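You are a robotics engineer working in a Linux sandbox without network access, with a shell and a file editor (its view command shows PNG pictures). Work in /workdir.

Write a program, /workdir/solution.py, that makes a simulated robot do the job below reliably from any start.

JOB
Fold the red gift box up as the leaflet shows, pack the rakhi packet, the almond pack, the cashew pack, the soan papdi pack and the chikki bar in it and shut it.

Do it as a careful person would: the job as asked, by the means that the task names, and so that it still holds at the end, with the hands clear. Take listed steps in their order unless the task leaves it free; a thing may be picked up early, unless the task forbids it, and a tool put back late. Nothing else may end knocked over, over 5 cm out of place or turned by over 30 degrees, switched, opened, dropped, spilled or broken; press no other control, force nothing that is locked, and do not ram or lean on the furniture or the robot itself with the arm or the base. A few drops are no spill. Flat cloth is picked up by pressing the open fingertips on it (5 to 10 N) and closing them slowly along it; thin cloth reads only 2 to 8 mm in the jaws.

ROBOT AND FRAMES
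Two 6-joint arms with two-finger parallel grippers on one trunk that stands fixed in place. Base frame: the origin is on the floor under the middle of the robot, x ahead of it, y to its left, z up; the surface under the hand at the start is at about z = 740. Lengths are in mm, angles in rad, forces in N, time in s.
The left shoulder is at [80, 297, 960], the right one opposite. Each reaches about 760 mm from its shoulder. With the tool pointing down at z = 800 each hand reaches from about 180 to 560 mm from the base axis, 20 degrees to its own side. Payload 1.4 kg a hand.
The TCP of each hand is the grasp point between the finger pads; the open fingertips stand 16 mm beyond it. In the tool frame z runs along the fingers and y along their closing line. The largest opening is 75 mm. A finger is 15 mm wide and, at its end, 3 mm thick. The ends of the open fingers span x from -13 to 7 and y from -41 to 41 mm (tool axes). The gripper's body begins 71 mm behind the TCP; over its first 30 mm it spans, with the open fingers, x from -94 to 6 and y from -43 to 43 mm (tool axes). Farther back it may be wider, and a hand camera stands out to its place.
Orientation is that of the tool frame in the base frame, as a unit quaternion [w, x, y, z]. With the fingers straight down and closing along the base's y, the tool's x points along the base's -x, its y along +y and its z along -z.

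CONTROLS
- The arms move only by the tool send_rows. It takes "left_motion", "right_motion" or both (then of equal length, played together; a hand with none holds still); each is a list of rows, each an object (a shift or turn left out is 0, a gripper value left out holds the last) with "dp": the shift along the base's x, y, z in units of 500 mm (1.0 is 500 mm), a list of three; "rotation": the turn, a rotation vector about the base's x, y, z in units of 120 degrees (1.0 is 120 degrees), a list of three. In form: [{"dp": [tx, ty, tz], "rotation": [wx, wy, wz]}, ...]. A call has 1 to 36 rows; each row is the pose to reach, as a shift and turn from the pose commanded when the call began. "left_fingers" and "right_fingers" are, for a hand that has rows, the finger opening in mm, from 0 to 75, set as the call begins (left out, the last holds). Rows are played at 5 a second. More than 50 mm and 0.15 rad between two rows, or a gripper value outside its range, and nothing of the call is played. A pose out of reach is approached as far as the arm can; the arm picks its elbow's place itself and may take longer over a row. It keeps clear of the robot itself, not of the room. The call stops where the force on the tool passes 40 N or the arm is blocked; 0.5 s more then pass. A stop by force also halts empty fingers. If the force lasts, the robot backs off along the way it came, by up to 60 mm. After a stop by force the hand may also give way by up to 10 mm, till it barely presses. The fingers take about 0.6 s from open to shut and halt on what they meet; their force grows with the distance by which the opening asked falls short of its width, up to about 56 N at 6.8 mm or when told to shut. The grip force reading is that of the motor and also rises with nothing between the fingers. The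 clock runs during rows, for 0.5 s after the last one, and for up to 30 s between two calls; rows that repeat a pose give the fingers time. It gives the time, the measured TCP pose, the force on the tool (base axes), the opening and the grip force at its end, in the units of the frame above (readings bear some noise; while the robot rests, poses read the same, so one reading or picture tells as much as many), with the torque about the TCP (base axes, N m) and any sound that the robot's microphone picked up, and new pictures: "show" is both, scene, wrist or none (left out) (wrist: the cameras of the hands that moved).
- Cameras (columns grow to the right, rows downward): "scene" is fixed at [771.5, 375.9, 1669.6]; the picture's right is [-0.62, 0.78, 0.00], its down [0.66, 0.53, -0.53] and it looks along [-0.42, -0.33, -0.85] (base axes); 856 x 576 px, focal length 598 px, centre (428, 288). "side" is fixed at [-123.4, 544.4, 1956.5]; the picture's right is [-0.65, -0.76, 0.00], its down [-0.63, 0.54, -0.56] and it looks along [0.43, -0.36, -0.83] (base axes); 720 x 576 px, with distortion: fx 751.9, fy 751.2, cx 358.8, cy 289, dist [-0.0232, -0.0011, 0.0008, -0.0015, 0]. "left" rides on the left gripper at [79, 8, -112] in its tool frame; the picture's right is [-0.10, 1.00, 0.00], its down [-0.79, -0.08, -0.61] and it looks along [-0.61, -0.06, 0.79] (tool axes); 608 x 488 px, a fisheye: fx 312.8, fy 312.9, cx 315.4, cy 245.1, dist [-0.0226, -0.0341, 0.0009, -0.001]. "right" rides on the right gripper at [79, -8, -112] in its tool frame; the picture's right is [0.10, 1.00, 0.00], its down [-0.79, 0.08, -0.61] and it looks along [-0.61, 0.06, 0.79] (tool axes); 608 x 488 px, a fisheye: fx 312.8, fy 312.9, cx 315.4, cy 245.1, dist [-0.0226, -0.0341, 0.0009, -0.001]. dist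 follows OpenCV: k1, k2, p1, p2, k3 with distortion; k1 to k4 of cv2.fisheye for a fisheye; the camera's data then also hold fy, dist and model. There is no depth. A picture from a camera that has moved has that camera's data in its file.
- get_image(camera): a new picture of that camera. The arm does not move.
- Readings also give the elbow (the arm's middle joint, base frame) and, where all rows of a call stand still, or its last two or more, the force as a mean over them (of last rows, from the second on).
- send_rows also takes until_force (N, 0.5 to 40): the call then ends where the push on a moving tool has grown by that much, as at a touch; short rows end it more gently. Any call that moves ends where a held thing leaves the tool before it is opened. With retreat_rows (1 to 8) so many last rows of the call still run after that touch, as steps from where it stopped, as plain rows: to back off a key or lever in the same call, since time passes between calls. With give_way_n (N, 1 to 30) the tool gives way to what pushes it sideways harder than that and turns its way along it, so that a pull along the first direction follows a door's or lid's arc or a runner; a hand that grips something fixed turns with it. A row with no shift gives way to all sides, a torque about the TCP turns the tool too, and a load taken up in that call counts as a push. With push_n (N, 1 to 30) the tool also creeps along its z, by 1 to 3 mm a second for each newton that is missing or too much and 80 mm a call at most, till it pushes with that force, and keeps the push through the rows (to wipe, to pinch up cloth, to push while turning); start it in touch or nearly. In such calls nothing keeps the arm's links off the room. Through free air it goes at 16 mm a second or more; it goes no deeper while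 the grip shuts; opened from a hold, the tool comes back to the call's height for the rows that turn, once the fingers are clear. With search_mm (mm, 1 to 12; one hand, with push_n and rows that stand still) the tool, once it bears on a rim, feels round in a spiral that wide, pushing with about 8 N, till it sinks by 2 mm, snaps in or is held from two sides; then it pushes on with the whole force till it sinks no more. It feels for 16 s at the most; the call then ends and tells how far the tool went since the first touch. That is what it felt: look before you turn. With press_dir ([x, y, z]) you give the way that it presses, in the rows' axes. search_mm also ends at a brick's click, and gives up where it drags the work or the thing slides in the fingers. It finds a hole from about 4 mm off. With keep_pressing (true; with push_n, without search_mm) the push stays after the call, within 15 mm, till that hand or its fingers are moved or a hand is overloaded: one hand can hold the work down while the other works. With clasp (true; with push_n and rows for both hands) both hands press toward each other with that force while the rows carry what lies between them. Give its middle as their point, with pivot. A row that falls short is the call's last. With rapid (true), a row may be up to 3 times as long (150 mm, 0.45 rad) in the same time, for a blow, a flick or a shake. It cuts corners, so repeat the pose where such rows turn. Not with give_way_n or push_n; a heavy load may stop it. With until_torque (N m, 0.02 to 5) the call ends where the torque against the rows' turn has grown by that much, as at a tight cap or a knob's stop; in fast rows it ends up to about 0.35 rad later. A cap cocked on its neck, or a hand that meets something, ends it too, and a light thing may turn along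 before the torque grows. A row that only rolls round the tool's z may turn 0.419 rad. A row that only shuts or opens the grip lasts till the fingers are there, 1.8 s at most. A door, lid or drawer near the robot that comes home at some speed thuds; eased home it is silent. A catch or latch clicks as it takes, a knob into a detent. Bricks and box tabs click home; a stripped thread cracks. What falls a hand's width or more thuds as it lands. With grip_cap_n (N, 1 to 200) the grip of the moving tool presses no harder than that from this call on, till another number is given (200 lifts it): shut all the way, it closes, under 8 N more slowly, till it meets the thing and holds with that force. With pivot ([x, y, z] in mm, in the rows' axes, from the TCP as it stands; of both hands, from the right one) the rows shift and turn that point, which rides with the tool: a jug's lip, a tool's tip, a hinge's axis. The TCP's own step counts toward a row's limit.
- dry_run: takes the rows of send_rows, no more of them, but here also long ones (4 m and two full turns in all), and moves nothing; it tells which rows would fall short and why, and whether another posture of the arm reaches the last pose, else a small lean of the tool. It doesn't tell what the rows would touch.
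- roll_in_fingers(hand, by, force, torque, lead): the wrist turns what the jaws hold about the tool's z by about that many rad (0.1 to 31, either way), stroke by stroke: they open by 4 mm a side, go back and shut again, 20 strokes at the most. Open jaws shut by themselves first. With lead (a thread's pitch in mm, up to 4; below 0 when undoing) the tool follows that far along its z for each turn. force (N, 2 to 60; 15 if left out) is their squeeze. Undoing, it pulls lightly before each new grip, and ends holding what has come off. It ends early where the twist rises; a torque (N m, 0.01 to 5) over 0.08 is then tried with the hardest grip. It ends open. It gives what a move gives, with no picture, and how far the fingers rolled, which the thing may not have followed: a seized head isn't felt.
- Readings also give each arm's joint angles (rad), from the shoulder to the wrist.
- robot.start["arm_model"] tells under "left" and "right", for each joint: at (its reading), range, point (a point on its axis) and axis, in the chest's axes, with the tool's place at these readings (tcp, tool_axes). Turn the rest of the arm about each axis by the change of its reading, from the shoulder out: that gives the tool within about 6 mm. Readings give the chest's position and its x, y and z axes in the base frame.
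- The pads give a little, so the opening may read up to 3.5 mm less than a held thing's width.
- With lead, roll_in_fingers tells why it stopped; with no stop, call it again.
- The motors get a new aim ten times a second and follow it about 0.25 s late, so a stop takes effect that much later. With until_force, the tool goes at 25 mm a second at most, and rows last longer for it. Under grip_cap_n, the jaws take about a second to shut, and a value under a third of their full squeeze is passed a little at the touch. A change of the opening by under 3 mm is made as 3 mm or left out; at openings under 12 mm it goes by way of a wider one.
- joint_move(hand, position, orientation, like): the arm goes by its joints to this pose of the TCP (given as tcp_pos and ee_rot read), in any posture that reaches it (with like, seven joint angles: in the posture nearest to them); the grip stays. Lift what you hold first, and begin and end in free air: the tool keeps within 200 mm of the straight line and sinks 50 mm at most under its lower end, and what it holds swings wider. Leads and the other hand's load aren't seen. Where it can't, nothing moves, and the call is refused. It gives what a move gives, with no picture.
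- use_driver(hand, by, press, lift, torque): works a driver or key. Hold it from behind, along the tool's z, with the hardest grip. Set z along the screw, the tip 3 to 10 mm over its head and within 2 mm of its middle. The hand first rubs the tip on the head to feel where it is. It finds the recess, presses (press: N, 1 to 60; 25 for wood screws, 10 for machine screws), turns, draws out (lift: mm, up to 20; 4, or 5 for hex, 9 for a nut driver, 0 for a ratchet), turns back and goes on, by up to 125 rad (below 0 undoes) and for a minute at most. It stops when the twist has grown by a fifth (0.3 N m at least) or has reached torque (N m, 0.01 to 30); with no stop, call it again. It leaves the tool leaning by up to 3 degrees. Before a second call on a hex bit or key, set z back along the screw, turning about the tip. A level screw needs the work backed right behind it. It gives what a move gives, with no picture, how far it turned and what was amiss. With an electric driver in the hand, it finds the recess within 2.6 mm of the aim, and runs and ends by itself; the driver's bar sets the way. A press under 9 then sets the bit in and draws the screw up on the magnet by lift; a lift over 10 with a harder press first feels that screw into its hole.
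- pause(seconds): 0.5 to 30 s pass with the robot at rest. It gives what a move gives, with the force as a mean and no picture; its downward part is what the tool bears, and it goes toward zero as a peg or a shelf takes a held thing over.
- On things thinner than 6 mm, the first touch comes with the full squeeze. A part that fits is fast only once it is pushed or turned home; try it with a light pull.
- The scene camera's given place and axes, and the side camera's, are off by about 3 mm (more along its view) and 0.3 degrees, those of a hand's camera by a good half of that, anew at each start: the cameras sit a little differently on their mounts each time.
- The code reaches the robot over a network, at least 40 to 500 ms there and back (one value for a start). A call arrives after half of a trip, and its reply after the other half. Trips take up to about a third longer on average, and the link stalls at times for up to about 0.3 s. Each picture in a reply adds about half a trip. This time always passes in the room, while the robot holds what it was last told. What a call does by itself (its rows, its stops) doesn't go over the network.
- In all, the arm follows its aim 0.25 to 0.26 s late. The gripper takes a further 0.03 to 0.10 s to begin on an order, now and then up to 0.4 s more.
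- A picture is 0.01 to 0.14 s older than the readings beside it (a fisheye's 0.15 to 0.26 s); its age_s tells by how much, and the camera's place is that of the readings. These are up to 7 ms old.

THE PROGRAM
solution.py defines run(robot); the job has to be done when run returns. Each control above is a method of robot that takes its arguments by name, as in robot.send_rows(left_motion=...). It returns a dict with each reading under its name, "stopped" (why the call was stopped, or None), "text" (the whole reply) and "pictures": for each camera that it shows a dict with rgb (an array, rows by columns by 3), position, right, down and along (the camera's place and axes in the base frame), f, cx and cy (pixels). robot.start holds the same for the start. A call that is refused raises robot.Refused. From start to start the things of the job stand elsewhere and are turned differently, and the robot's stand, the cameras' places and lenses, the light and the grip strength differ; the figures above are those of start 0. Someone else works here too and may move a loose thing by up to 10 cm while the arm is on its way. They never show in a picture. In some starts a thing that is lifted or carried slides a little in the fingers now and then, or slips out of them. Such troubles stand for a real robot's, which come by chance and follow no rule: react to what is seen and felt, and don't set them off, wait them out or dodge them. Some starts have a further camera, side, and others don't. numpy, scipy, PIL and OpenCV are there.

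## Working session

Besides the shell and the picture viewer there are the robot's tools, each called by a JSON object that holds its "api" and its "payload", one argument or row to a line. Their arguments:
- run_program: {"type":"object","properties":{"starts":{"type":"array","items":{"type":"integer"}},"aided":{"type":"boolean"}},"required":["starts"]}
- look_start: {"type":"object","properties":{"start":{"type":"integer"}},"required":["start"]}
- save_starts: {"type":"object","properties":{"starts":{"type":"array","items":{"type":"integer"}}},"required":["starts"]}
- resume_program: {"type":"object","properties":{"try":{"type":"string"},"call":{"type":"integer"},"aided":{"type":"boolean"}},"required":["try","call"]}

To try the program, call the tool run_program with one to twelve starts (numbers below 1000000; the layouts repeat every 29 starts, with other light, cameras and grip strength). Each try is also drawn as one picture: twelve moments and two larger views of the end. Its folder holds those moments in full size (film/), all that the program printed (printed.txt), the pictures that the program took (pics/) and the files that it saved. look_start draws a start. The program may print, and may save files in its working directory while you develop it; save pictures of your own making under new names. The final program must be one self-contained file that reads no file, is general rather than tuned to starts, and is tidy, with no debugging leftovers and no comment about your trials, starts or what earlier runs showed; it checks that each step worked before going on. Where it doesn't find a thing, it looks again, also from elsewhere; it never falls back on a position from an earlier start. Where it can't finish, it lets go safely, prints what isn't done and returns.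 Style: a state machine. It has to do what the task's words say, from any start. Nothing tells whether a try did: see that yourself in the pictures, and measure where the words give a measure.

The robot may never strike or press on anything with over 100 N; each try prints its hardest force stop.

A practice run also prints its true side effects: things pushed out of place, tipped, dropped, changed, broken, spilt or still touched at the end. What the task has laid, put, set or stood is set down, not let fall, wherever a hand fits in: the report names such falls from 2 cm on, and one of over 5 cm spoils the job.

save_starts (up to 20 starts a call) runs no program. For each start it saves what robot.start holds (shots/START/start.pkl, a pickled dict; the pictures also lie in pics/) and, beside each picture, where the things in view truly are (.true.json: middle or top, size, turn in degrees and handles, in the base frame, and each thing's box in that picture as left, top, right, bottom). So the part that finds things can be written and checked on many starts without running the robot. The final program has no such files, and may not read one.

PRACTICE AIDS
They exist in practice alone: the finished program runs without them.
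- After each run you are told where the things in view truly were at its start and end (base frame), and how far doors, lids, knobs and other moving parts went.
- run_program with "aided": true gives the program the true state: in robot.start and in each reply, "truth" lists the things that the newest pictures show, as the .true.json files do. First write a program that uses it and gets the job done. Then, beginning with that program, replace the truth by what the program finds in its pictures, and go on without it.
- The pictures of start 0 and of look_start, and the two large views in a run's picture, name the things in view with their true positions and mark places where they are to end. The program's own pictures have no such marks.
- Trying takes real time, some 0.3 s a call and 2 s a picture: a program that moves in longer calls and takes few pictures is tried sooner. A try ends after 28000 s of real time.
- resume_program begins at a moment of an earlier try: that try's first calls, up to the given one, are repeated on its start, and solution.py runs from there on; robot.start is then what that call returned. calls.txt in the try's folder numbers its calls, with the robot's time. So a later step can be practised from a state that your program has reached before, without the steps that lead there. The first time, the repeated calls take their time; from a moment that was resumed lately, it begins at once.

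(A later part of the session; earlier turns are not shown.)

```bash
cd /workdir/src; cat g_steps.py
```

```text
from f_plan import *  #DEV
# ---------------------------------------------------------------- ways to work the card
# A crease's frame has x toward the panel's free edge as it lies flat, y along the crease and z up.

ALONG = {"side": (-58, 0, 58), "wing": (-22, 22), "flap": (-50, 0, 50), "inner": (-18, 18)}
TILTS = rad([-24, -12, 0, 12, 24])
LID, LID_RAISED, LID_AJAR = family("back"), rad(75), rad(156)


def stance(lean, side, tilt=0.0):
    """Tool axes that close across a crease, leaning out over it and tilted along it."""
    z = np.array([-np.sin(lean), 0, -np.cos(lean)])
    y = side * np.array([-np.cos(lean), 0, np.sin(lean)])
    return np.c_[np.cross(y, z), y, z] @ about(Y, tilt)


def radial(a):
    return np.stack([np.cos(a), 0 * a, np.sin(a)], -1)


def some(rows, count):
    return rows[np.linspace(0, len(rows) - 1, count).round().astype(int)]


def holding(hinge):
    """The other hand's step while that crease is bent."""
    if hinge == "front":
        return hold_step([(x, y, 0) for x in (-35, 0, 35) for y in (25, 50)], 20)
    if hinge == "flap":
        return hold_step([(x, y, 0) for x in (-35, 0, 35) for y in (-20, 30, 60)], 14)
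    s = np.sign(PANELS[hinge].crease[0, 3])
    rows, force = ((-62, 0, 62), 24) if "side" in hinge else ((175, 215, 250, 280), 18)
    return hold_step([(-s * x, y, abs(x - 20) / 100) for x in (-25, 5, 35) for y in rows], force)


def pry_step(name):
    length = PANELS[name].length
    level = np.arcsin(CARD / (length + 10))
    keys = [((6, 0, 45), level), ((6, 0, 0), level), ((-18, 0, 42), -0.7)]
    ways = []
    for side, tilt, along in product((1, -1), TILTS, ALONG[name.rstrip("+-")]):
        outer = lowest_corner(stance(0, side, tilt), -side * (length + 19) / 2)
        edge = np.array([length, along, -CARD / 2])
        poses = [frame(edge + by, stance(lean, side, tilt), outer) for by, lean in keys]
        ways.append(Way(poses, outer, abs(along) / 300 + 4 * abs(tilt), side=side, tilt=tilt, level=level))
    return Step("pry up the " + name, name, ways, length + 19, family(name), force=20, support=-4)


def sweep(edge, hinge, rest, last, lean, overhangs):
    """The fingertip's way and push that carry an edge round a crease, from where it rests up to the angle last."""
    first, radius = np.arctan2(edge[2], edge[0]), norm(edge)
    a = np.linspace(first, first + last - rest, int((last - rest) * radius / (5 if radius < 80 else 10)) + 2)
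    depth = np.minimum(max(edge[2] + CARD / 2, 4) + 8 * (a - first), 12.5 if radius < 80 else 16)
    if overhangs:  # the other finger, coming down on the card, limits the depth
        depth = np.maximum(depth, np.minimum(edge[2] - CARD / 2 + 75 * np.sin(lean), 16 - 2 * (a - first)))
    points = radius * radial(a) - depth[:, None] * radial(np.maximum(a, np.pi / 2 - lean))
    turning = crease_moment(hinge, a - first + rest, rest) / norm(points)
    grip = np.clip(2 - (a + lean - rad(10)) / rad(35), 0, 1) * (4 if radius < 80 else 2.5)
    return points, turning[:, None] * radial(a + np.pi / 2) - grip[:, None] * radial(a)


def splayed_ears(side):
    """Where a side's ears go, in its crease's frame, as it is folded far over; a hand that stops them stops the side."""
    ears, boxes = family(side)[1:], []
    for folded, splayed in rad([(147, -28), (154, -50), (158, -66)]):
        frames = panel_frames(np.eye(4), {**dict.fromkeys(FOLDS, 0), side: folded, **dict.fromkeys(ears, splayed)})
        boxes += [(np.linalg.inv(frames["floor"] @ PANELS[side].crease) @ T, half) for T, half in panel_boxes(frames, ears)]
    return boxes


def fold_step(name, hinge, edge, rest, last, overhangs):
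    ways = []
    leans = rad([15, 11] if overhangs else [10, 6, 1])
    for lean in leans:
        points = sweep(edge, hinge, rest, last, lean, overhangs)[0]
        points = np.vstack([points[0] + (8, 0, 50), points[0] + X * 12, some(points, 6)])
        for side, tilt, along in product((1, -1), rad([-30, -15, 0, 15, 30]), ALONG[name.rstrip("+-")]):
            R = stance(lean, side, tilt)
            tip = lowest_corner(R, -side * 37.5)
            cost = abs(along) / 200 + abs(tilt) / 2 + 6 * (leans[0] - lean)
            ways.append(Way(frame(points + Y * along, R, tip), tip, cost, R=R, along=along, lean=lean))
    swept = splayed_ears(hinge) if "side" in hinge else ()
    return Step("fold the " + hinge, hinge, ways, 75, family(hinge), holding(hinge), swept=swept)


def ear_sweep(name, angle, headings, lean, tilt):
    """The tool's poses, its working point and its push round an ear's crease, in the box's frame."""
    s, e = np.sign(PANELS[name].crease[:2, 3])
    a = np.linspace(angle - rad(17), rad(160), int((rad(177) - angle) / rad(10)) + 2)
    turns = np.linspace(*headings, len(a))
    points = 44 * np.c_[-np.sin(a), np.cos(a), 0 * a]
    face = np.array([np.cos(turns[0]), np.sin(turns[0]), 0])
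    points[0] += face * max(60 * np.sin(turns[0] - angle) + 13 - points[0] @ face, 0)  # the whole finger clears the ear
    points = (points + (103, 83.3, 11)) * (s, e, 1)
    turns = (s < 0) * np.pi + s * e * turns
    tip = np.array([6, -s * e * 37.5, 16])
    pushes = np.c_[-s * np.cos(a), -e * np.sin(a), 0 * a] * np.clip(0.3 + (a - angle) / 2.5, 0, 1.4)[:, None]
    return frame(points, about(Z, turns) @ stance(lean, s * e, tilt), tip), tip, pushes


def ear_step(name, angle):
    ways = []
    for first, last, tilt, lean in product(rad([-35, -18, 0]), rad([0, 20, 40]), rad([0, 14, 28]), rad([10, 1])):
        poses, tip, _ = ear_sweep(name, angle, (first, last), lean, tilt)
        keys = [shifted(poses[0], Z * 62), *some(poses, 6), shifted(poses[max(len(poses) - 10, 0)], Z * 62)]
        ways.append(Way(keys, tip, abs(first - min(angle, 0)) + abs(last - 0.45) + abs(tilt - 0.2) + (lean < 0.1) / 2,
                        style=((first, last), lean, tilt)))
    spots = [(x, y, 0) for x in (-40, 0, 40) for y in ((40, 115, 170) if "fore" in name else (-40, -110))]
    return Step("fold the ear " + name, "box", ways, 75, [name] + family(PANELS[name].parent), hold_step(spots, 16))


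def pinch_step(name, angle, alongs, height):
    """Closing the fingers on a standing panel, so that it stands at that angle."""
    ways = []
    for side, tilt, along in product((1, -1), TILTS, alongs):
        R = stance(np.pi / 2 - angle, side, tilt)
        tip, point = lowest_corner(R), height * radial(np.array(angle)) + Y * along
        ways.append(Way(frame([point + Z * (68 - height), point], R, tip), tip, abs(tilt) + abs(along) / 200))
    return Step("pinch the " + name, name, ways, 56, [name])


def slide_step(move):
    """Sliding the flat blank under the fingertips of both hands; move is its new pose in its present frame."""
    path = blend(np.eye(4), move, np.linspace(0, 1, 3), np.zeros(3))
    step, step.helper = (hold_step([(x, y, abs(x) / 150 + abs(y - rows[0]) / 150) for x in (-60, 0, 60) for y in rows], 8,
                                   path=path) for rows in ((-60, -115, -5), (215, 165, 110, 270)))
    step.title = "slide the blank"
    return step


def drag_step(angles, move):
    """Sliding the carton by a standing side."""
    ways, path = [], blend(np.eye(4), move, np.linspace(0, 1, 4), np.zeros(3))
    for name in [name for name in ("side+", "side-") if angles[name] > rad(55)]:
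        crease = panel_frames(np.eye(4), angles)["floor"] @ PANELS[name].crease
        for way in pinch_step(name, max(angles[name], rad(84)), (-30, 0, 30), 12).ways:
            hover, pinch = crease @ way.poses
            ways.append(Way([hover, *(path @ pinch), path[-1] @ hover], way.tip, way.cost, name=name))
    return Step("slide the carton", "box", ways, 56, NAMES)


def tuck_sweep(angles):
    """The way and push of a fingertip that take the front strip up and over, in the front crease's frame."""
    front, top, inner = (angles[name] for name in family("front"))
    last = max(rad(192), np.pi / 2 + top + inner)
    turns = np.linspace(front + top + inner, last, int((last - front - top - inner) / rad(7)) + 2)
    crease = WALL * radial(np.minimum(turns - top - inner, np.pi / 2)) + TOP * radial(turns - inner)
    points = crease + PANELS["inner"].length * radial(turns) - 13 * radial(np.maximum(turns, rad(85)))
    return points, np.interp(turns, rad([110, 180]), [1.5, 3.2])[:, None] * radial(turns + np.pi / 2)


def tuck_step(angles):
    points, forces = tuck_sweep(angles)
    clear = points[0] - 18 * radial(np.array(max(sum(angles[name] for name in family("front")) + np.pi / 2, np.pi)))
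    keys, ways = np.vstack([clear + Z * 45, clear, some(points, 5)]), []
    for side, tilt in product((1, -1), TILTS):
        R = stance(rad(14), side, tilt)
        tip = lowest_corner(R, side * 26)
        astride = frame([(-40, 0, 15), (-32, 0, 85)], stance(-rad(2), side, tilt), tip)
        ways.append(Way([*frame(keys, R, tip), *astride], tip, abs(tilt), R=R, side=side, tilt=tilt))
    holder = hold_step([(x, y, 0) for x in (-20, 0, 20) for y in (45, 58, 70)], 18)
    return Step("tuck in the front", "front", ways, 52, family("front") + ["fore+", "fore-"], holder)


def click_step():
    """Pressing on the top of the front wall with the shut fingers."""
    ways = []
    for side, tilt, along in product((1, -1), TILTS, (-25, 0, 25)):
        R = stance(0, side, tilt)
        tip = lowest_corner(R)
        ways.append(Way(frame([(-4, along, WALL + 14), (-4, along, WALL + 2)], R, tip), tip, abs(tilt) + abs(along) / 100))
    return Step("click the tabs home", "front", ways, 0, family("front") + ["fore+", "fore-"], force=27)


def lid_states(angles, totals):
    """The carton's frames as the lid is pushed up through those angles to the table; the back wall goes first."""
    states, now = [], angles["back"] + angles["lid"]
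    for total in totals:
        back = min(angles["back"] + 0.88 * (total - now), rad(89))
        states.append(panel_frames(np.eye(4), {**angles, "back": back, "lid": total - back}))
    return states


def hold_under_lid(states):
    swept = [box for frames in states for box in panel_boxes(frames, LID)]
    return hold_step([(x, y, 0) for x in (-30, 0, 30) for y in (-15, -40)], 14, swept)


def lift_step(angles):
    """Raising the lid by one of its standing wings, which pivots a little between the fingers."""
    totals = np.linspace(angles["back"] + angles["lid"], LID_RAISED, 9)
    states, ways = lid_states(angles, totals), []
    for name, s in (("wing+", 1), ("wing-", -1)):
        creases = np.array([frames["lid"] @ PANELS[name].crease for frames in states])
        for way in pinch_step(name, angles[name], (s * 15,), 22).ways:
            poses = creases @ way.poses[1]
            slip = about(Y, -0.5 * (totals - totals[0]) * np.sign(poses[0, 0, 1]))
            poses = frame(place(poses, way.tip), poses[:, :3, :3] @ slip, way.tip)
            if poses[0, 1, 0] > 0:  # the fingers' broad side faces away from the flap
                ways.append(Way([creases[0] @ way.poses[0], *poses], way.tip, abs(poses[0, 1, 2] + 0.2)))
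    return Step("fold the back wall up", "box", ways, 40, ["lid", "wing+", "wing-"], hold_under_lid(states))


def shut_step(angles):
    """Pushing the lid over from behind with the tips of the shut fingers."""
    now, ways = min(angles["back"] + angles["lid"], LID_AJAR - rad(8)), []
    totals = np.r_[np.linspace(now, LID_AJAR, int((LID_AJAR - now) / rad(8)) + 2), rad([160, 163, 166, 173, 180])]
    states = lid_states(angles, totals)
    lids = np.array([frames["lid"] @ PANELS["back"].crease for frames in states])
    turn = PANELS["back"].crease[:3, :3]
    for lean, side, tilt, along in product(rad([40, 28]), (1, -1), TILTS, (-30, 0, 30)):
        R = turn @ stance(lean, side, tilt)
        tip = lowest_corner(R, side * 3)
        rim = np.maximum(totals, np.pi / 2 - lean + rad(10))
        depth = np.interp(totals, rad([60, 125]), [20, 55])  # sliding down the upright lid keeps the tray on the table
        points = place(lids, (216, along, -CARD / 2)) - depth[:, None] * radial(rim) @ turn.T
        points[:, 2] = np.maximum(points[:, 2], 6)
        clear = points[0] + Y * 22
        ways.append(Way(frame([clear - 45 * R[:, 2], clear, *points], R, tip), tip,
                        abs(tilt) + abs(along) / 100 + (lean < 0.6) * (now < 0.8),
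                        pushes=np.interp(totals, rad([15, 100, 165]), [0, 1.3, 2.3])[:, None] * radial(totals + np.pi / 2) @ turn.T))
    return Step("shut the lid", "box", ways, 0, LID, guide_step())


def guide_step():
    """The shut fingers stand before the front wall as a stop, and then push the flap in behind that wall."""
    ways, points = [], np.array([(22, 62), (3, 40), (24, 56), (22, 92), (-17, 85), (-14, 66), (26, 84)])
    for side, tilt, along in product((1, -1), TILTS, (-30, 0, 30)):
        R = stance(rad(36), side, tilt)
        tip = lowest_corner(R, side * 3)
        ways.append(Way(frame(np.insert(points, 1, along, 1), R, tip), tip, abs(tilt) + abs(along) / 100))
    return Step("guide the flap", "front", ways, 0, family("front") + ["fore+", "fore-"])
```

```bash
cd /workdir/src; cat h_fold.py
```

```text
from g_steps import *  #DEV
# ---------------------------------------------------------------- working the card

SLIDE_SHARE = 0.68  # of the way that the fingertips go, the blank under them follows about this much

class Folder(Planner):
    """The steps that move and bend the carton."""

    def edge(self, name, hinge):
        """The lower corner of a panel's free edge, in the frame of the crease that is to bend."""
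        panel = PANELS[name]
        point = place(self.tracker.frames()[name] @ panel.crease, (panel.length, 0, -CARD / 2))
        return local(self.rig.origin(hinge), point) * (1, 0, 1)

    def overhangs(self, name):
        """Whether a finger can get under the panel's edge beside the table."""
        along = np.array(ALONG[name.rstrip("+-")])
        edge = place(self.rig.origin(name), PANELS[name].length * X + along[:, None] * Y)
        return edge[:, 0].max() < self.rig.table_edge - 10

    def slide(self, target):
        """Presses both hands on the blank and slides it to a pose."""
        move = blend(np.eye(4), np.linalg.inv(self.tracker.box) @ target, np.array([0.9 / SLIDE_SHARE]), np.zeros(3))[0]
        plans = self.take_up(slide_step(move))
        self.press(plans[0])
        count = int(norm(move[:3, 3]) / 12 + abs(heading_of(move)) / 0.06) + 3
        path, paths = self.tracker.box @ blend(np.eye(4), move, np.linspace(0, 1, count), np.zeros(3)), {}
        for plan in plans:
            poses = path @ plan.poses[1]
            pushes = (0.45 * unit(np.gradient(place(poses, plan.tip), axis=0)) - Z) * plan.step.force
            paths[plan.arm] = plan.arm.rows(self.tracker.joints(plan.arm.hand, poses)[0], pushes, plan.tip)
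        grips = [local(self.tracker.box, place(plan.arm.pose, plan.tip)) for plan in plans]
        self.rig.play(paths)
        for plan in plans: note("slid", "floor", plan.arm)  #DEV
        ends = [place(plan.arm.pose, plan.tip) for plan in plans]
        heading = np.arctan2(*(ends[1] - ends[0])[1::-1]) - np.arctan2(*(grips[1] - grips[0])[1::-1])
        moved = frame(np.mean(ends, 0), about(Z, heading), np.mean(grips, 0))
        moved = blend(self.tracker.box, moved, np.array([SLIDE_SHARE]), np.zeros(3))[0]
        self.tracker.assume([0, 1, 2], [*moved[:2, 3], heading_of(moved)], [4 + norm(move[:3, 3]) / 8] * 2 + [0.06])
        log("predicted", self.tracker.x[:2], deg(self.tracker.x[2]))  #DEV
        self.let_go(plans[0])
        self.let_go(plans[1], rest=1, look=True)

    def drag(self, target):
        """Pinches a standing side and slides the carton to a pose."""
        start = self.tracker.box
        plan = self.take_up(drag_step(self.tracker.angles, np.linalg.inv(start) @ target))[0]
        arm, poses = plan.arm, plan.at(plan.poses)
        arm.approach(poses[0], plan.tip)
        arm.glide(plan.at(plan.poses[1]), tip=plan.tip, step=15, rest=0)
        arm.stay(4, fingers=0, cap=20)
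        note("pinch", plan.name, arm, plan.tip)  #DEV
        grasp = np.linalg.inv(self.tracker.box) @ arm.pose
        arm.glide(poses[2:-1], tip=plan.tip, step=16, turn=0.07)
        arm.settle()
        note("dragged", "floor", arm)  #DEV
        arm.stay(2, fingers=30)
        moved = arm.pose @ np.linalg.inv(grasp)
        self.tracker.assume([0, 1, 2], [*moved[:2, 3], heading_of(moved)], [6, 6, 0.07])
        self.tracker.assume_fold(plan.name, self.tracker.angles[plan.name], rad(6))
        log("predicted", self.tracker.x[:2], deg(self.tracker.x[2]))  #DEV
        arm.rise(75, look=True)

    def pry(self, name):
        """Lifts the edge of a flat panel: one finger holds its parent down, the other nips the edge; the hand leans in."""
        plan = self.take_up(pry_step(name))[0]
        arm, outer, length = plan.arm, plan.tip, PANELS[name].length
        middle, inner = outer * (1, 0, 1), outer * (1, -(length + 5) / plan.opening, 1)
        arm.approach(plan.at(shifted(plan.poses[1], Z * 12)), middle)
        arm.glide(plan.at([plan.poses[1]] * 2), [NO_FORCE, -Z * 9], middle, step=6, rest=0)
        note("land", name, arm, outer)  #DEV
        arm.stay(2, fingers=length + 7)
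        arm.glide(arm.pose, -Z * 22, middle, rest=0)
        note("seat", name, arm, outer * (1, arm.opening / plan.opening, 1))  #DEV
        pivot, seated = place(arm.pose, inner), arm.pose[:3, :3]
        arm.glide(arm.pose, -Z * 24, inner * (1, 0.7, 1), rest=0)
        arm.stay(2, fingers=length - 4, cap=13)
        note("nip", name, arm, outer * (1, arm.opening / plan.opening, 1))  #DEV
        reached = 0.0
        for leans in rad(np.linspace(2, 38 if name == "inner" else 31, 18)).reshape(3, -1):
            poses = frame(np.tile(pivot, (len(leans), 1)), about(self.rig.origin(name)[:3, 1], -leans) @ seated, inner)
            if arm.squeeze < 2.5 or arm.opening < length - 3 or not arm.glide(poses, -Z * 24, inner, rest=0):
                break
            reached = leans[-1] * (1.15 if arm.squeeze > 2.5 else 0.85)
            note(f"lean {deg(reached):.0f}", name, arm, inner)  #DEV
        arm.glide(arm.goal, tip=inner, rest=0, fingers=arm.opening + 6)
        self.tracker.loosen(4)
        for panel, share in (("top", 0.45), ("inner", 0.55)) if name == "inner" else ((name, 1),):
            self.tracker.assume_fold(panel, max(self.tracker.angles[panel], rest_angle(reached * share)), rad(4))
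        arm.glide([shifted(arm.goal, Z * 25), plan.at(shifted(plan.poses[0], -X * 15))], look=True)

    def fold(self, name, hinge, last):
        """Hooks a fingerpad under a lifted edge and carries it round, while the other hand holds the carton."""
        overhangs = self.overhangs(name)
        plan, holder = self.take_up(fold_step(name, hinge, self.edge(name, hinge), self.tracker.angles[hinge], last,
                                              overhangs))
        arm = plan.arm

        def poses(points):
            return plan.at(frame(points + Y * plan.along, plan.R, plan.tip))

        arm.approach(plan.at(shifted(plan.poses[1], Z * 14)), plan.tip)
        points, forces = sweep(self.edge(name, hinge), hinge, self.tracker.angles[hinge], last, plan.lean, overhangs)
        forces = forces @ self.rig.origin(hinge)[:3, :3].T
        landing = -Z * 2.5 * (points[0, 2] + overhangs * (75 * np.sin(plan.lean) - CARD) < 2)
        arm.glide(poses(points[0] + [(9, 0, 4), (5, 0, 0), (0, 0, 0)]), [NO_FORCE, landing, forces[0] + landing], plan.tip,
                  step=6, rest=0)
        note("hook", hinge, arm, plan.tip)  #DEV
        for part in np.array_split(np.arange(len(points)), 2):  #DEV
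            arm.glide(poses(points[part]), forces[part], plan.tip, rest=0); note("sweep", hinge, arm, plan.tip)  #DEV
        #FIN arm.glide(poses(points), forces, plan.tip, rest=0)
        if last > rad(150):
            arm.glide(poses(points[-1] - Z * 3), forces[-1] - Z * (0 if "side" in name else 5), plan.tip, rest=0)
            note("more", hinge, arm, plan.tip)  #DEV
        rest = max(rest_angle(last) + rad(5), self.tracker.angles[hinge])
        turned = np.unwrap(np.arctan2(points[:, 2], points[:, 0]))
        back = np.flatnonzero(turned > turned[-1] - (last - rest) - rad(14))[::-2]
        away = points[back[-1]] * 1.1 + X * 5
        easing = np.minimum(np.linspace(0.8, 0, len(back)), 4 / norm(forces[back]))[:, None] * forces[back]
        arm.glide(poses(np.vstack([points[back], away, away + Z * 35])), [*easing, NO_FORCE, NO_FORCE], plan.tip, rest=0)
        self.tracker.loosen(1)
        self.tracker.assume_fold(hinge, rest, rad(6))
        if "side" in name:
            for ear in family(name)[1:]:
                self.tracker.assume_fold(ear, -rad(33), rad(10))
        self.let_go(holder)
        arm.rise(20, look=True)

    def fold_ear(self, name):
        """Sweeps a finger round an ear's crease, low down so that the side keeps its angle, till the ear stays in."""
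        plan, holder = self.take_up(ear_step(name, self.tracker.angles[name]))
        arm = plan.arm
        arm.approach(plan.hover(), plan.tip)
        poses, tip, forces = ear_sweep(name, self.tracker.angles[name], *plan.style)
        poses, forces = plan.at(poses), forces @ self.tracker.box[:3, :3].T
        arm.glide(poses[0], tip=tip, step=15, rest=0)
        note("down", name, arm, None)  #DEV
        for part in np.array_split(np.arange(len(poses)), 2):  #DEV
            arm.glide(poses[part], forces[part], tip, step=14, turn=0.14, rest=0); note("sweep", name, arm, None)  #DEV
        #FIN arm.glide(poses, forces, tip, step=14, turn=0.14, rest=0)
        back = poses[:-12:-2]
        arm.glide([*back, shifted(back[-1], Z * 65)], tip=tip, rest=0)
        side = PANELS[name].parent
        self.tracker.loosen(1)
        self.tracker.assume_fold(name, rad(87), rad(6))
        self.tracker.assume_fold(side, self.tracker.angles[side] - rad(4), rad(5))
        self.let_go(holder)
        arm.stay(look=True)

    def straighten(self, name, angle):
        """Pinches a standing panel, which leaves it parallel to the fingers."""
        plan = self.take_up(pinch_step(name, angle, (-22, 0, 22), 12))[0]
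        arm = plan.arm
        arm.glide(plan.at(plan.poses[1]), tip=plan.tip, step=15, rest=0)
        arm.stay(4, fingers=0, cap=12)
        note("pinch", name, arm, plan.tip)  #DEV
        arm.stay(1, fingers=30)
        self.tracker.loosen(3)
        self.tracker.assume_fold(name, angle - rad(2), rad(4))
        arm.rise(75, look=True)

    def tuck(self):
        """Pushes the raised front strip up, over and down, and closes the fingers on the double wall."""
        plan, holder = self.take_up(tuck_step(self.tracker.angles))
        arm, turn = plan.arm, self.rig.origin("front")[:3, :3].T
        arm.approach(plan.at(plan.poses[1]), plan.tip)
        points, forces = tuck_sweep(self.tracker.angles)
        for part in np.array_split(np.arange(len(points)), 3):  #DEV
            arm.glide(plan.at(frame(points[part], plan.R, plan.tip)), forces[part] @ turn, plan.tip, step=10, rest=0); note("sweep", "front", arm, plan.tip)  #DEV
        #FIN arm.glide(plan.at(frame(points, plan.R, plan.tip)), forces @ turn, plan.tip, step=10, rest=0)

        def move(opening, outer, height, lean, push, **how):
            """Takes the outer fingertip that far from the front wall, and the inner one to that height."""
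            R = stance(rad(lean), plan.side, plan.tilt)
            tip = lowest_corner(R, plan.side * opening / 2)
            pose = plan.at(frame((outer - opening, 0, height), R, tip))
            for _ in range(2):  # card that slips off a finger ends the call
                if arm.glide(pose, -push * Z, tip, step=5, turn=0.06, **{"rest": 0, **how}) or norm(arm.force) > 25:
                    break
            note("down", "front", arm, tip)  #DEV

        for opening, height, lean in ((45, 36, 8), (35, 28, 2), (35, 16, 0), (35, 5, 0)):
            move(opening, 1, height, lean, 4, fingers=opening, cap=25)
        move(9, 1, 6, -2, 2, fingers=0, cap=30, rest=3)
        for lean in (-7, -14):
            if arm.opening > 10.8:
                move(arm.opening, 1, 8, lean, 6, fingers=0, cap=35, rest=2)
        move(9, 1, 8, -2, 8, fingers=0, cap=8, rest=3)
        move(9, 1, 6, -2, 14, rest=2)
        move(9, 1, 8, -2, 2)
        move(60, 26, 14, 0, 0, fingers=66, rest=2)
        arm.rise(70)
        self.let_go(holder)
        self.tracker.loosen(4, rad(3))
        for name in ("front", "top", "inner", "fore+", "fore-", "side+", "side-"):
            self.tracker.assume_fold(name, np.pi / 2, rad(4))
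        arm.rise(35, look=True)

    def click(self):
        """Presses on the front wall, so that its tabs click into the floor."""
        plan = self.take_up(click_step())[0]
        plan.arm.approach(plan.hover(), plan.tip)
        self.press(plan)
        note("click", "front", plan.arm, plan.tip)  #DEV
        self.let_go(plan, rest=1, look=True)

    def lift_lid(self):
        """Takes the lid by a standing wing and raises it, which bends the back wall up."""
        plan, holder = self.take_up(lift_step(self.tracker.angles))
        arm = plan.arm
        arm.approach(plan.hover(), plan.tip)
        arm.glide(plan.at(plan.poses[1]), tip=plan.tip, step=15, rest=0)
        arm.stay(4, fingers=0, cap=10)
        note("pinch", "back", arm, plan.tip)  #DEV
        arm.glide(plan.at(plan.poses[2:]), Z * 0.8, plan.tip, step=15, turn=0.08, rest=0)
        note("lifted", "back", arm, plan.tip)  #DEV
        arm.glide(plan.at(plan.poses[:4:-1]), tip=plan.tip, step=20, rest=0)
        arm.stay(2, fingers=40)
        self.tracker.loosen(1.5, rad(2))
        self.tracker.assume_fold("back", rad(15), rad(4))
        arm.glide(arm.goal @ frame(-Z * 60), look=True)
        self.let_go(holder)

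    def shut(self):
        """Swings the lid down till it is ajar, lets the other hand push its flap in, and presses it home."""
        plan, guide = self.take_up(shut_step(self.tracker.angles))
        arm, pushes = plan.arm, plan.pushes @ self.tracker.box[:3, :3].T
        guide.arm.approach(guide.hover(), guide.tip)
        guide.arm.glide(guide.at(guide.poses[1]), tip=guide.tip, step=10, rest=0)
        note("stop", "front", guide.arm, guide.tip)  #DEV
        arm.glide(plan.at(plan.poses[1]), tip=plan.tip, rest=0)
        arm.glide(plan.at(plan.poses[2:-5]), pushes[:-5], plan.tip, step=12, rest=0)
        note("ajar", "back", arm, plan.tip)  #DEV
        self.tracker.loosen(2)
        self.tracker.assume_fold("back", rad(89), rad(2))
        self.tracker.assume_fold("lid", LID_AJAR - rad(89), rad(3))
        expected = self.rig.origin("flap")[2, 3]
        guide.arm.glide(guide.at(guide.poses[2:4]), tip=guide.tip, step=12, look=True)
        self.rig.verify()
        guide.arm.settle()
        first = shifted(guide.at(guide.poses[4]), Z * np.clip(self.rig.origin("flap")[2, 3] - expected, -6, 10))
        inward = -1.5 * self.rig.origin("front")[:3, 0]
        guide.arm.glide(first, inward, guide.tip, step=6, rest=0)
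        note("push", "front", guide.arm, guide.tip); note("push", "back", arm, plan.tip)  #DEV
        t = np.linspace(0, 1, 8)[1:]
        self.rig.play({hand: hand.rows(self.tracker.joints(hand.hand, blend(hand.goal, last, t, tip))[0], push, tip)
                       for hand, last, push, tip in ((arm, plan.at(plan.poses[-3]), pushes[-3], plan.tip),
                                                     (guide.arm, guide.at(guide.poses[5]), inward, guide.tip))})
        note("in", "front", guide.arm, guide.tip); note("in", "back", arm, plan.tip)  #DEV
        guide.arm.glide(guide.at(guide.poses[6]), tip=guide.tip, step=12, rest=0)
        note("out", "back", arm, plan.tip)  #DEV
        arm.glide(plan.at(plan.poses[[-2, -1, -1]]), [-Z * 4, -Z * 4, -Z * 12], plan.tip, step=6, rest=2)
        note("home", "back", arm, plan.tip)  #DEV
        for name in LID:
            self.tracker.assume_fold(name, np.pi / 2, rad(4))
        self.tracker.loosen(4)
        self.let_go(plan, rest=1, look=True)
        note("free", "back", arm, plan.tip)  #DEV
```

```bash
cd /workdir/src; cat e_arms.py
```

```text
from d_track import *  #DEV
# ---------------------------------------------------------------- moving the arms

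NO_FORCE = np.zeros(3)
SHELF = frame([40, 0, 860]), np.array([140, 415, 36])
TRUNK = frame([0, 0, 1200]), np.array([90, 150, 330])


class Trouble(Exception):
    """A step could not be done as planned."""


def load_offset(hand, q, force, tip):
    """How far the soft joints must be told beyond q for the tool point to push with that force; and its share of
    the most that the arm may trail its command."""
    T, points, axes = chain(hand, q)
    levers = np.cross(axes, place(T, tip)[..., None, :] - points)
    offset = apply(levers, force) / STIFFNESS
    return offset, np.maximum(norm(apply(flip(levers), offset)) / 130, norm(apply(flip(axes), offset)) / 0.41)


class Arm:
    """One arm, moved in true poses: its errors, friction and softness are made up for."""

    def __init__(self, rig, hand):
        self.rig, self.hand, self.tracker = rig, hand, rig.tracker
        self.reset()
        self.in_step, self.held, self.grasp = True, None, None

    def reset(self):
        """Takes the measured pose for the commanded one, till the next rest in free air tells better."""
        self.in_step = False
        self.sent = read_pose(self.hand, self.rig.reply)
        self.aim = self.wish = self.q
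        self.push, self.tip, self.lag, self.trim = NO_FORCE, TIP, np.zeros(6), np.zeros(6)

    @property
    def q(self):
        return solve_joints(self.hand, read_pose(self.hand, self.rig.reply))[0]

    @property
    def pose(self):
        return self.tracker.true_pose(self.hand, self.q)

    @property
    def goal(self):
        return self.tracker.true_pose(self.hand, self.aim)

    @property
    def opening(self):
        return self.rig.reply[self.hand + "_gripper_width"]

    @property
    def squeeze(self):
        return self.rig.reply[self.hand + "_finger_force"]

    @property
    def force(self):
        return np.array(self.rig.reply[self.hand + "_contact_force"])

    @property
    def other(self):
        return self.rig.arms[1 - HANDS.index(self.hand)]

    def balls(self, poses=None, opening=None):
        q = solve_joints(self.hand, self.pose if poses is None else poses)[0]
        burden = self.held.filling(self.grasp) if self.held else ()
        return balls(self.hand, q, self.opening if opening is None else opening, burden)

    def rows(self, q, forces, tip):
        """The poses to tell the arm for a path of joint readings, with a push at the tool point."""
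        rows, last = [], self.sent
        offset, strain = load_offset(self.hand, q, forces, tip)
        for wish in q + self.trim + offset / np.maximum(strain, 1)[:, None]:
            self.lag = np.clip(self.lag + (wish - self.wish) / 0.002, -1, 1)
            self.wish = wish
            T = chain(self.hand, np.clip(wish + self.lag * FRICTION_LAG, LOW, HIGH))[0]
            count = int(np.max(np.divide(apart(last, T), (49, 0.147)))) + 1
            rows += list(blend(last, T, np.arange(1, count + 1) / count, np.zeros(3)))
            last = T
        self.aim, self.push, self.tip = q[-1], np.broadcast_to(forces, (len(q), 3))[-1], tip
        return rows

    def drive(self, q, forces, tip, rest=1, fingers=None, cap=200, look=False):
        grip = {} if fingers is None else {self.hand + "_fingers": float(np.clip(fingers, 0, 75)), "grip_cap_n": cap}
        return self.rig.play({self: self.rows(q, forces, tip)}, rest, look, **grip)

    def glide(self, poses, forces=NO_FORCE, tip=TIP, step=30, turn=0.12, **how):
        """Moves through true poses, the tool point going straight from one to the next."""
        poses = np.reshape(poses, (-1, 4, 4))
        path, pushes, A, a = [], [], self.goal, self.push
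        for B, b in zip(poses, np.broadcast_to(forces, (len(poses), 3))):
            count = int(max(norm(place(B, tip) - place(A, tip)) / step, apart(A, B)[1] / turn, norm(b - a) / (3 if norm(b) > norm(a) else 6))) + 1
            t = np.arange(1, count + 1) / count
            path.append(blend(A, B, t, tip))
            pushes.append(a + t[:, None] * (b - a))
            A, a = B, b
        return self.drive(self.tracker.joints(self.hand, np.concatenate(path))[0], np.concatenate(pushes), tip, **how)

    def stay(self, rest=1, **how):
        return self.drive(self.aim[None], self.push, self.tip, rest, **how)

    def settle(self, within=2.0, tries=2):
        """Takes out what the arm, in free air, has come to rest off its goal."""
        for _ in range(tries):
            log("   settle", self.hand, place(self.pose, self.tip) - place(self.goal, self.tip), deg(self.q - self.aim))  #DEV
            if norm(place(self.pose, self.tip) - place(self.goal, self.tip)) < within:
                return
            miss = self.aim - self.q
            self.trim = self.trim + np.clip(miss, -0.02, 0.02) * (abs(miss) > 0.0025)
            self.stay(0)

    def approach(self, pose, tip=TIP):
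        """Takes a close look from a pose just clear of the work, and comes to rest there exactly."""
        self.glide(pose, tip=tip, step=20, look=True)
        self.rig.verify()
        self.settle()

    def rise(self, by=70, **how):
        return self.glide(shifted(self.goal, Z * by), rest=int("look" in how), **how)

    def room(self, poses, opening, boxes=None, tips=True, table=TABLE):
        """For each pose, the least gap (mm) between this arm and the table or the boxes."""
        centres, radii = self.balls(poses, opening)
        gap = (centres[..., TIP_BALLS:, 2] - radii[TIP_BALLS:]).min(-1) - table + 4
        if not tips:
            centres, radii = centres[..., TIP_BALLS:, :], radii[TIP_BALLS:]
        return np.minimum(gap, box_gap(centres, radii, self.rig.solids() if boxes is None else boxes))

    def gap_to(self, poses, opening, others):
        """For each pose, the least gap between this arm and the given balls."""
        (centres, radii), (far, far_radii) = self.balls(poses, opening), others
        far_radii = np.broadcast_to(far_radii, far.shape[:-1]).ravel()
        gaps = (cdist(centres.reshape(-1, 3), far.reshape(-1, 3)) - far_radii).min(1)
        return (gaps.reshape(centres.shape[:-1]) - radii).min(-1)

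    def parking(self):
        side = SIDE[self.hand]
        return frame([310, 310 * side, 930], DOWN)

    def route(self, target, opening, start=None, others=None):
        """Joint postures that lead to the target without touching anything, or None."""
        start = self.goal if start is None else start
        others = others or self.other.balls()

        def gaps(q):
            T = self.tracker.true_pose(self.hand, q)
            low = T[:, 2, 3] - TABLE - 20
            return np.minimum.reduce([self.room(T, opening), self.gap_to(T, opening, others) - 10, low])

        ends = np.array([start, target])
        stops = [ends, self.parking()[None]] + [shifted(ends, Z * up + way) for up, way in DETOURS[self.hand]]
        nodes, margins = self.tracker.joints(self.hand, np.concatenate(stops))
        room = gaps(nodes)
        usable = [i for i in range(1, len(nodes)) if i == 1 or (margins[i] > 0.03 and room[i] > 12)]
        queue, reached = [(0.0, 0.0, [0])], set()
        while queue:
            _, spent, path = heapq.heappop(queue)
            i = path[-1]
            if i in reached:
                continue
            if len(path) > 1:
                a, b = nodes[path[-2]], nodes[i]
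                t = np.linspace(0, 1, int(abs(b - a).max() / 0.05) + 3)
                needed = np.minimum(12, np.minimum(room[path[-2]] - 2 + 60 * t, room[i] - 2 + 60 * (1 - t)))
                if (gaps(a + (b - a) * t[:, None]) < needed).any():
                    continue
            if i == 1:
                return nodes[path]
            reached.add(i)
            for j in usable:
                cost = spent + norm(nodes[j] - nodes[i]) + 0.2
                heapq.heappush(queue, (cost + norm(nodes[1] - nodes[j]), cost, path + [j]))
        return None

    def follow(self, nodes, **how):
        """Runs through joint postures at the pace that the rows allow."""
        path = []
        for a, b in zip(nodes, nodes[1:]):
            T = chain(self.hand, np.linspace(a, b, 9))[0]
            count = int(8 * max(np.max(np.divide(apart(A, B), (40, 0.135))) for A, B in zip(T, T[1:]))) + 1
            path.append(np.linspace(a, b, count + 1)[1:])
        self.trim = np.zeros(6)
        if not self.drive(np.concatenate(path), NO_FORCE, TIP, **how):
            raise Trouble(f"the {self.hand} arm was stopped on its way")

    def regain(self):
        """After a stop or a row that fell short: lifts the hand clear and learns where it is commanded to be."""
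        self.in_step &= bool(self.push.any() or apart(self.sent, read_pose(self.hand, self.rig.reply))[0] < 28)
        for _ in range(4):
            if self.in_step:
                return
            if self.room(self.pose, self.opening) < 8 or self.pose[2, 3] < TABLE + 35 or norm(self.force) > 9:
                self.rise(30)
                continue
            self.stay(2)
            wanted, got = chain(self.hand, self.aim)[0], read_pose(self.hand, self.rig.reply)
            log("resync", self.hand, got[:3, 3] - wanted[:3, 3])  #DEV
            self.sent = frame(self.sent[:3, 3] + got[:3, 3] - wanted[:3, 3],
                              self.sent[:3, :3] @ wanted[:3, :3].T @ got[:3, :3])
            self.aim, self.in_step = self.q, True
            self.wish = self.aim + self.trim

    def release(self):
        """Stops pushing, sets down or lets go what the fingers hold, and lifts the hand clear."""
        if self.held and self.squeeze > 3 and self.opening > self.held.size[1] - 7:
            drop = np.linspace(0, self.held.pose[2, 3] - self.held.size[2] / 2 - TABLE + 8, 20)
            self.rig.play({self: list(shifted(self.sent, -Z * drop[:, None]))}, until_force=5)
            self.reset()
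        width, self.held = self.opening + 12 * (self.squeeze > 2.5 and self.opening > 1), None
        self.glide(self.pose if self.push.any() else self.goal, rest=2, fingers=width)
        if self.goal[2, 3] < TABLE + 110:
            self.glide(shifted(self.goal, Z * (TABLE + 120 - self.goal[2, 3])), step=15)

    def travel(self, target, opening=None, **how):
        """Goes to a pose in free air, sending the other arm away if it is in the way."""
        self.regain()
        width = self.opening if opening is None else max(opening, self.opening)
        nodes = self.route(target, width) if self.gap_to(target, width, self.other.balls()) > 6 else None
        if nodes is None and not self.other.push.any():
            self.other.park()
            nodes = self.route(target, width)
        if nodes is None:
            raise Trouble(f"no free way for the {self.hand} arm")
        self.follow(nodes, **{"rest": 0, "fingers": opening, **how})

    def park(self):
        self.regain()
        if apart(self.goal, self.parking())[0] > 30:
            nodes = self.route(self.parking(), self.opening)
            if nodes is None:
                raise Trouble(f"the {self.hand} arm cannot withdraw")
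            self.follow(nodes, rest=0)


DETOURS = {hand: [(up, np.array([x, y * SIDE[hand], 0])) for up in (60, 130) for x, y in
                  ((0, 0), (-70, 0), (70, 0), (0, 100), (-60, 200), (60, 100), (0, -70), (-60, -120))] for hand in HANDS}


def agreement(views):
    """The share of the carton's edges that the views show where they are expected."""
    return (sum(view.found for view in views) + 4) / (sum(view.expected for view in views) + 4)


class Rig:
    """The robot, what it knows of the scene, and the calls between the two."""

    def __init__(self, robot):
        self.robot, self.reply = robot, robot.start
        self.tracker, self.tracking = Tracker(), False
        self.arms = [Arm(self, hand) for hand in HANDS]
        self.packs, self.furniture, self.table_edge = {}, {"shelf": SHELF, "trunk": TRUNK}, None
        self.fixed_cameras = ["scene"] + ["side"] * ("side" in robot.start["pictures"])
        self.views = [self.view(name, picture) for name, picture in robot.start["pictures"].items()]
        self.clicks = 0

    def call(self, control, **order):
        reply = control(**order)
        self.reply = {**self.reply, **reply}
        self.clicks += reply.get("text", "").count("click")
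        record(self, order, reply)  #DEV
        for arm in self.arms:
            if arm.held:
                arm.held.pose = arm.pose @ arm.grasp
        for name, picture in (reply.get("pictures") or {}).items():
            self.views = self.views[-11:] + [self.view(name, picture)]
            if self.tracking:
                self.see(self.views[-1])
        return reply

    def play(self, paths, rest=1, look=False, **order):
        """Plays each arm's rows together and rests; tells whether they ran to their end."""
        count = max(len(rows) for rows in paths.values()) + rest
        for first in range(0, count, 36):
            for arm, rows in paths.items():
                part = np.array(rows + rows[-1:] * (count - len(rows)))[first:first + 36]
                shifts = (part[:, :3, 3] - arm.sent[:3, 3]) / 500
                turns = rotvec(part[:, :3, :3] @ arm.sent[:3, :3].T) / rad(120)
                order[arm.hand + "_motion"] = [{"dp": s.tolist(), "rotation": t.tolist()} for s, t in zip(shifts, turns)]
                arm.sent = part[-1]
            if look and first + 36 >= count:
                order["show"] = "wrist"
            reply, order = self.call(self.robot.send_rows, **order), {}
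            if "out of reach" in reply["text"] or reply["stopped"]: log("STOP", reply["stopped"], [l[:200] for l in reply["text"].split("\n") if "reach" in l]); log("  trail", [np.round(apart(arm.sent, read_pose(arm.hand, reply)), 2).tolist() for arm in paths])  #DEV
            for arm in paths:
                arm.in_step &= "out of reach" not in reply["text"]
            if reply["stopped"]:
                for arm in self.arms:
                    arm.reset()
                return False
        return True

    def view(self, name, picture):
        view = View(name, picture)
        view.postures = {arm.hand: (arm.q, arm.opening) for arm in self.arms}
        view.q = view.postures[name][0] if name in HANDS else None
        self.tracker.aim(view)
        return view

    def see(self, view):
        """Lets a picture correct what is known, unless it does not show the carton about as expected."""
        before, fits = self.tracker.snapshot(), []
        for slip in (0, 9):
            self.tracker.loosen(slip, 0)
            view.found, view.expected = self.tracker.see(view, self.hidden)
            fits.append((agreement([view]) - slip / 70, view.found, view.expected, self.tracker.snapshot()))
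            self.tracker.restore(before)
            if agreement([view]) > 0.7:
                break
        share, view.found, view.expected, after = max(fits, key=lambda fit: fit[0])
        self.tracker.restore(after if share > 0.55 and view.expected else before)
        self.tracker.aim(view)
        for pack in self.packs.values():
            if pack.seat is not None:
                pack.pose = self.tracker.box @ pack.seat
        seen(self, view)  #DEV

    def snap(self, *hands):
        """New pictures from the fixed cameras and from these hands."""
        names = [*self.fixed_cameras, *hands]
        for name in names:
            self.call(self.robot.get_image, camera=name)
        return self.views[-len(names):]

    def verify(self):
        """Makes sure that the carton lies as it is thought to, by the newest picture and if need be by more."""
        newest = self.views[-1:]
        if agreement(newest) < 0.68 and agreement(newest + self.snap()) < 0.66:
            raise Trouble("the carton does not lie as expected")

    def hidden(self, view, points, skip=()):
        """Which points the view cannot show for the arms, the furniture or the packs."""
        rows = []
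        for hand, (q, opening) in view.postures.items():
            tool = view.tool if hand == view.name else self.tracker.true_pose(hand, q)
            centres, radii = balls(hand, solve_joints(hand, tool)[0], opening)
            keep = norm(centres - view.eye) > radii + 12
            rows.append(np.c_[centres, radii + (4 if hand == view.name else 8)][keep])
        boxes = self.solids(NAMES + ["trunk", "wall", *skip])
        boxes += [arm.held.box for arm in self.arms if arm.held and arm.held.name not in skip]
        rows, flat = np.vstack(rows), points.reshape(-1, 3)
        hidden = ~view.shows(view.project(flat), 2)
        hidden[~hidden] = view.behind(flat[~hidden], rows[:, :3], rows[:, 3], [(T, half + 4) for T, half in boxes])
        return hidden.reshape(points.shape[:-1])

    def solids(self, skip=()):
        """Boxes (pose, half size) that the arms must not touch."""
        held = [arm.held for arm in self.arms]
        boxes = [pack.box for name, pack in self.packs.items() if name not in skip and pack not in held]
        panels = panel_boxes(self.tracker.frames(), [name for name in NAMES if name not in skip])
        boxes += [(T, half) for T, half in panels if T[2, 3] + abs(T[2, :3]) @ half > TABLE + 9]
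        return boxes + [box for name, box in self.furniture.items() if name not in skip]

    def origin(self, name):
        """The frame of a crease, of a pack, of the box or of the room."""
        if name in FOLDS:
            return self.tracker.frames()[PANELS[name].parent] @ PANELS[name].crease
        return self.tracker.box if name == "box" else np.eye(4) if name == "room" else self.packs[name].pose
```

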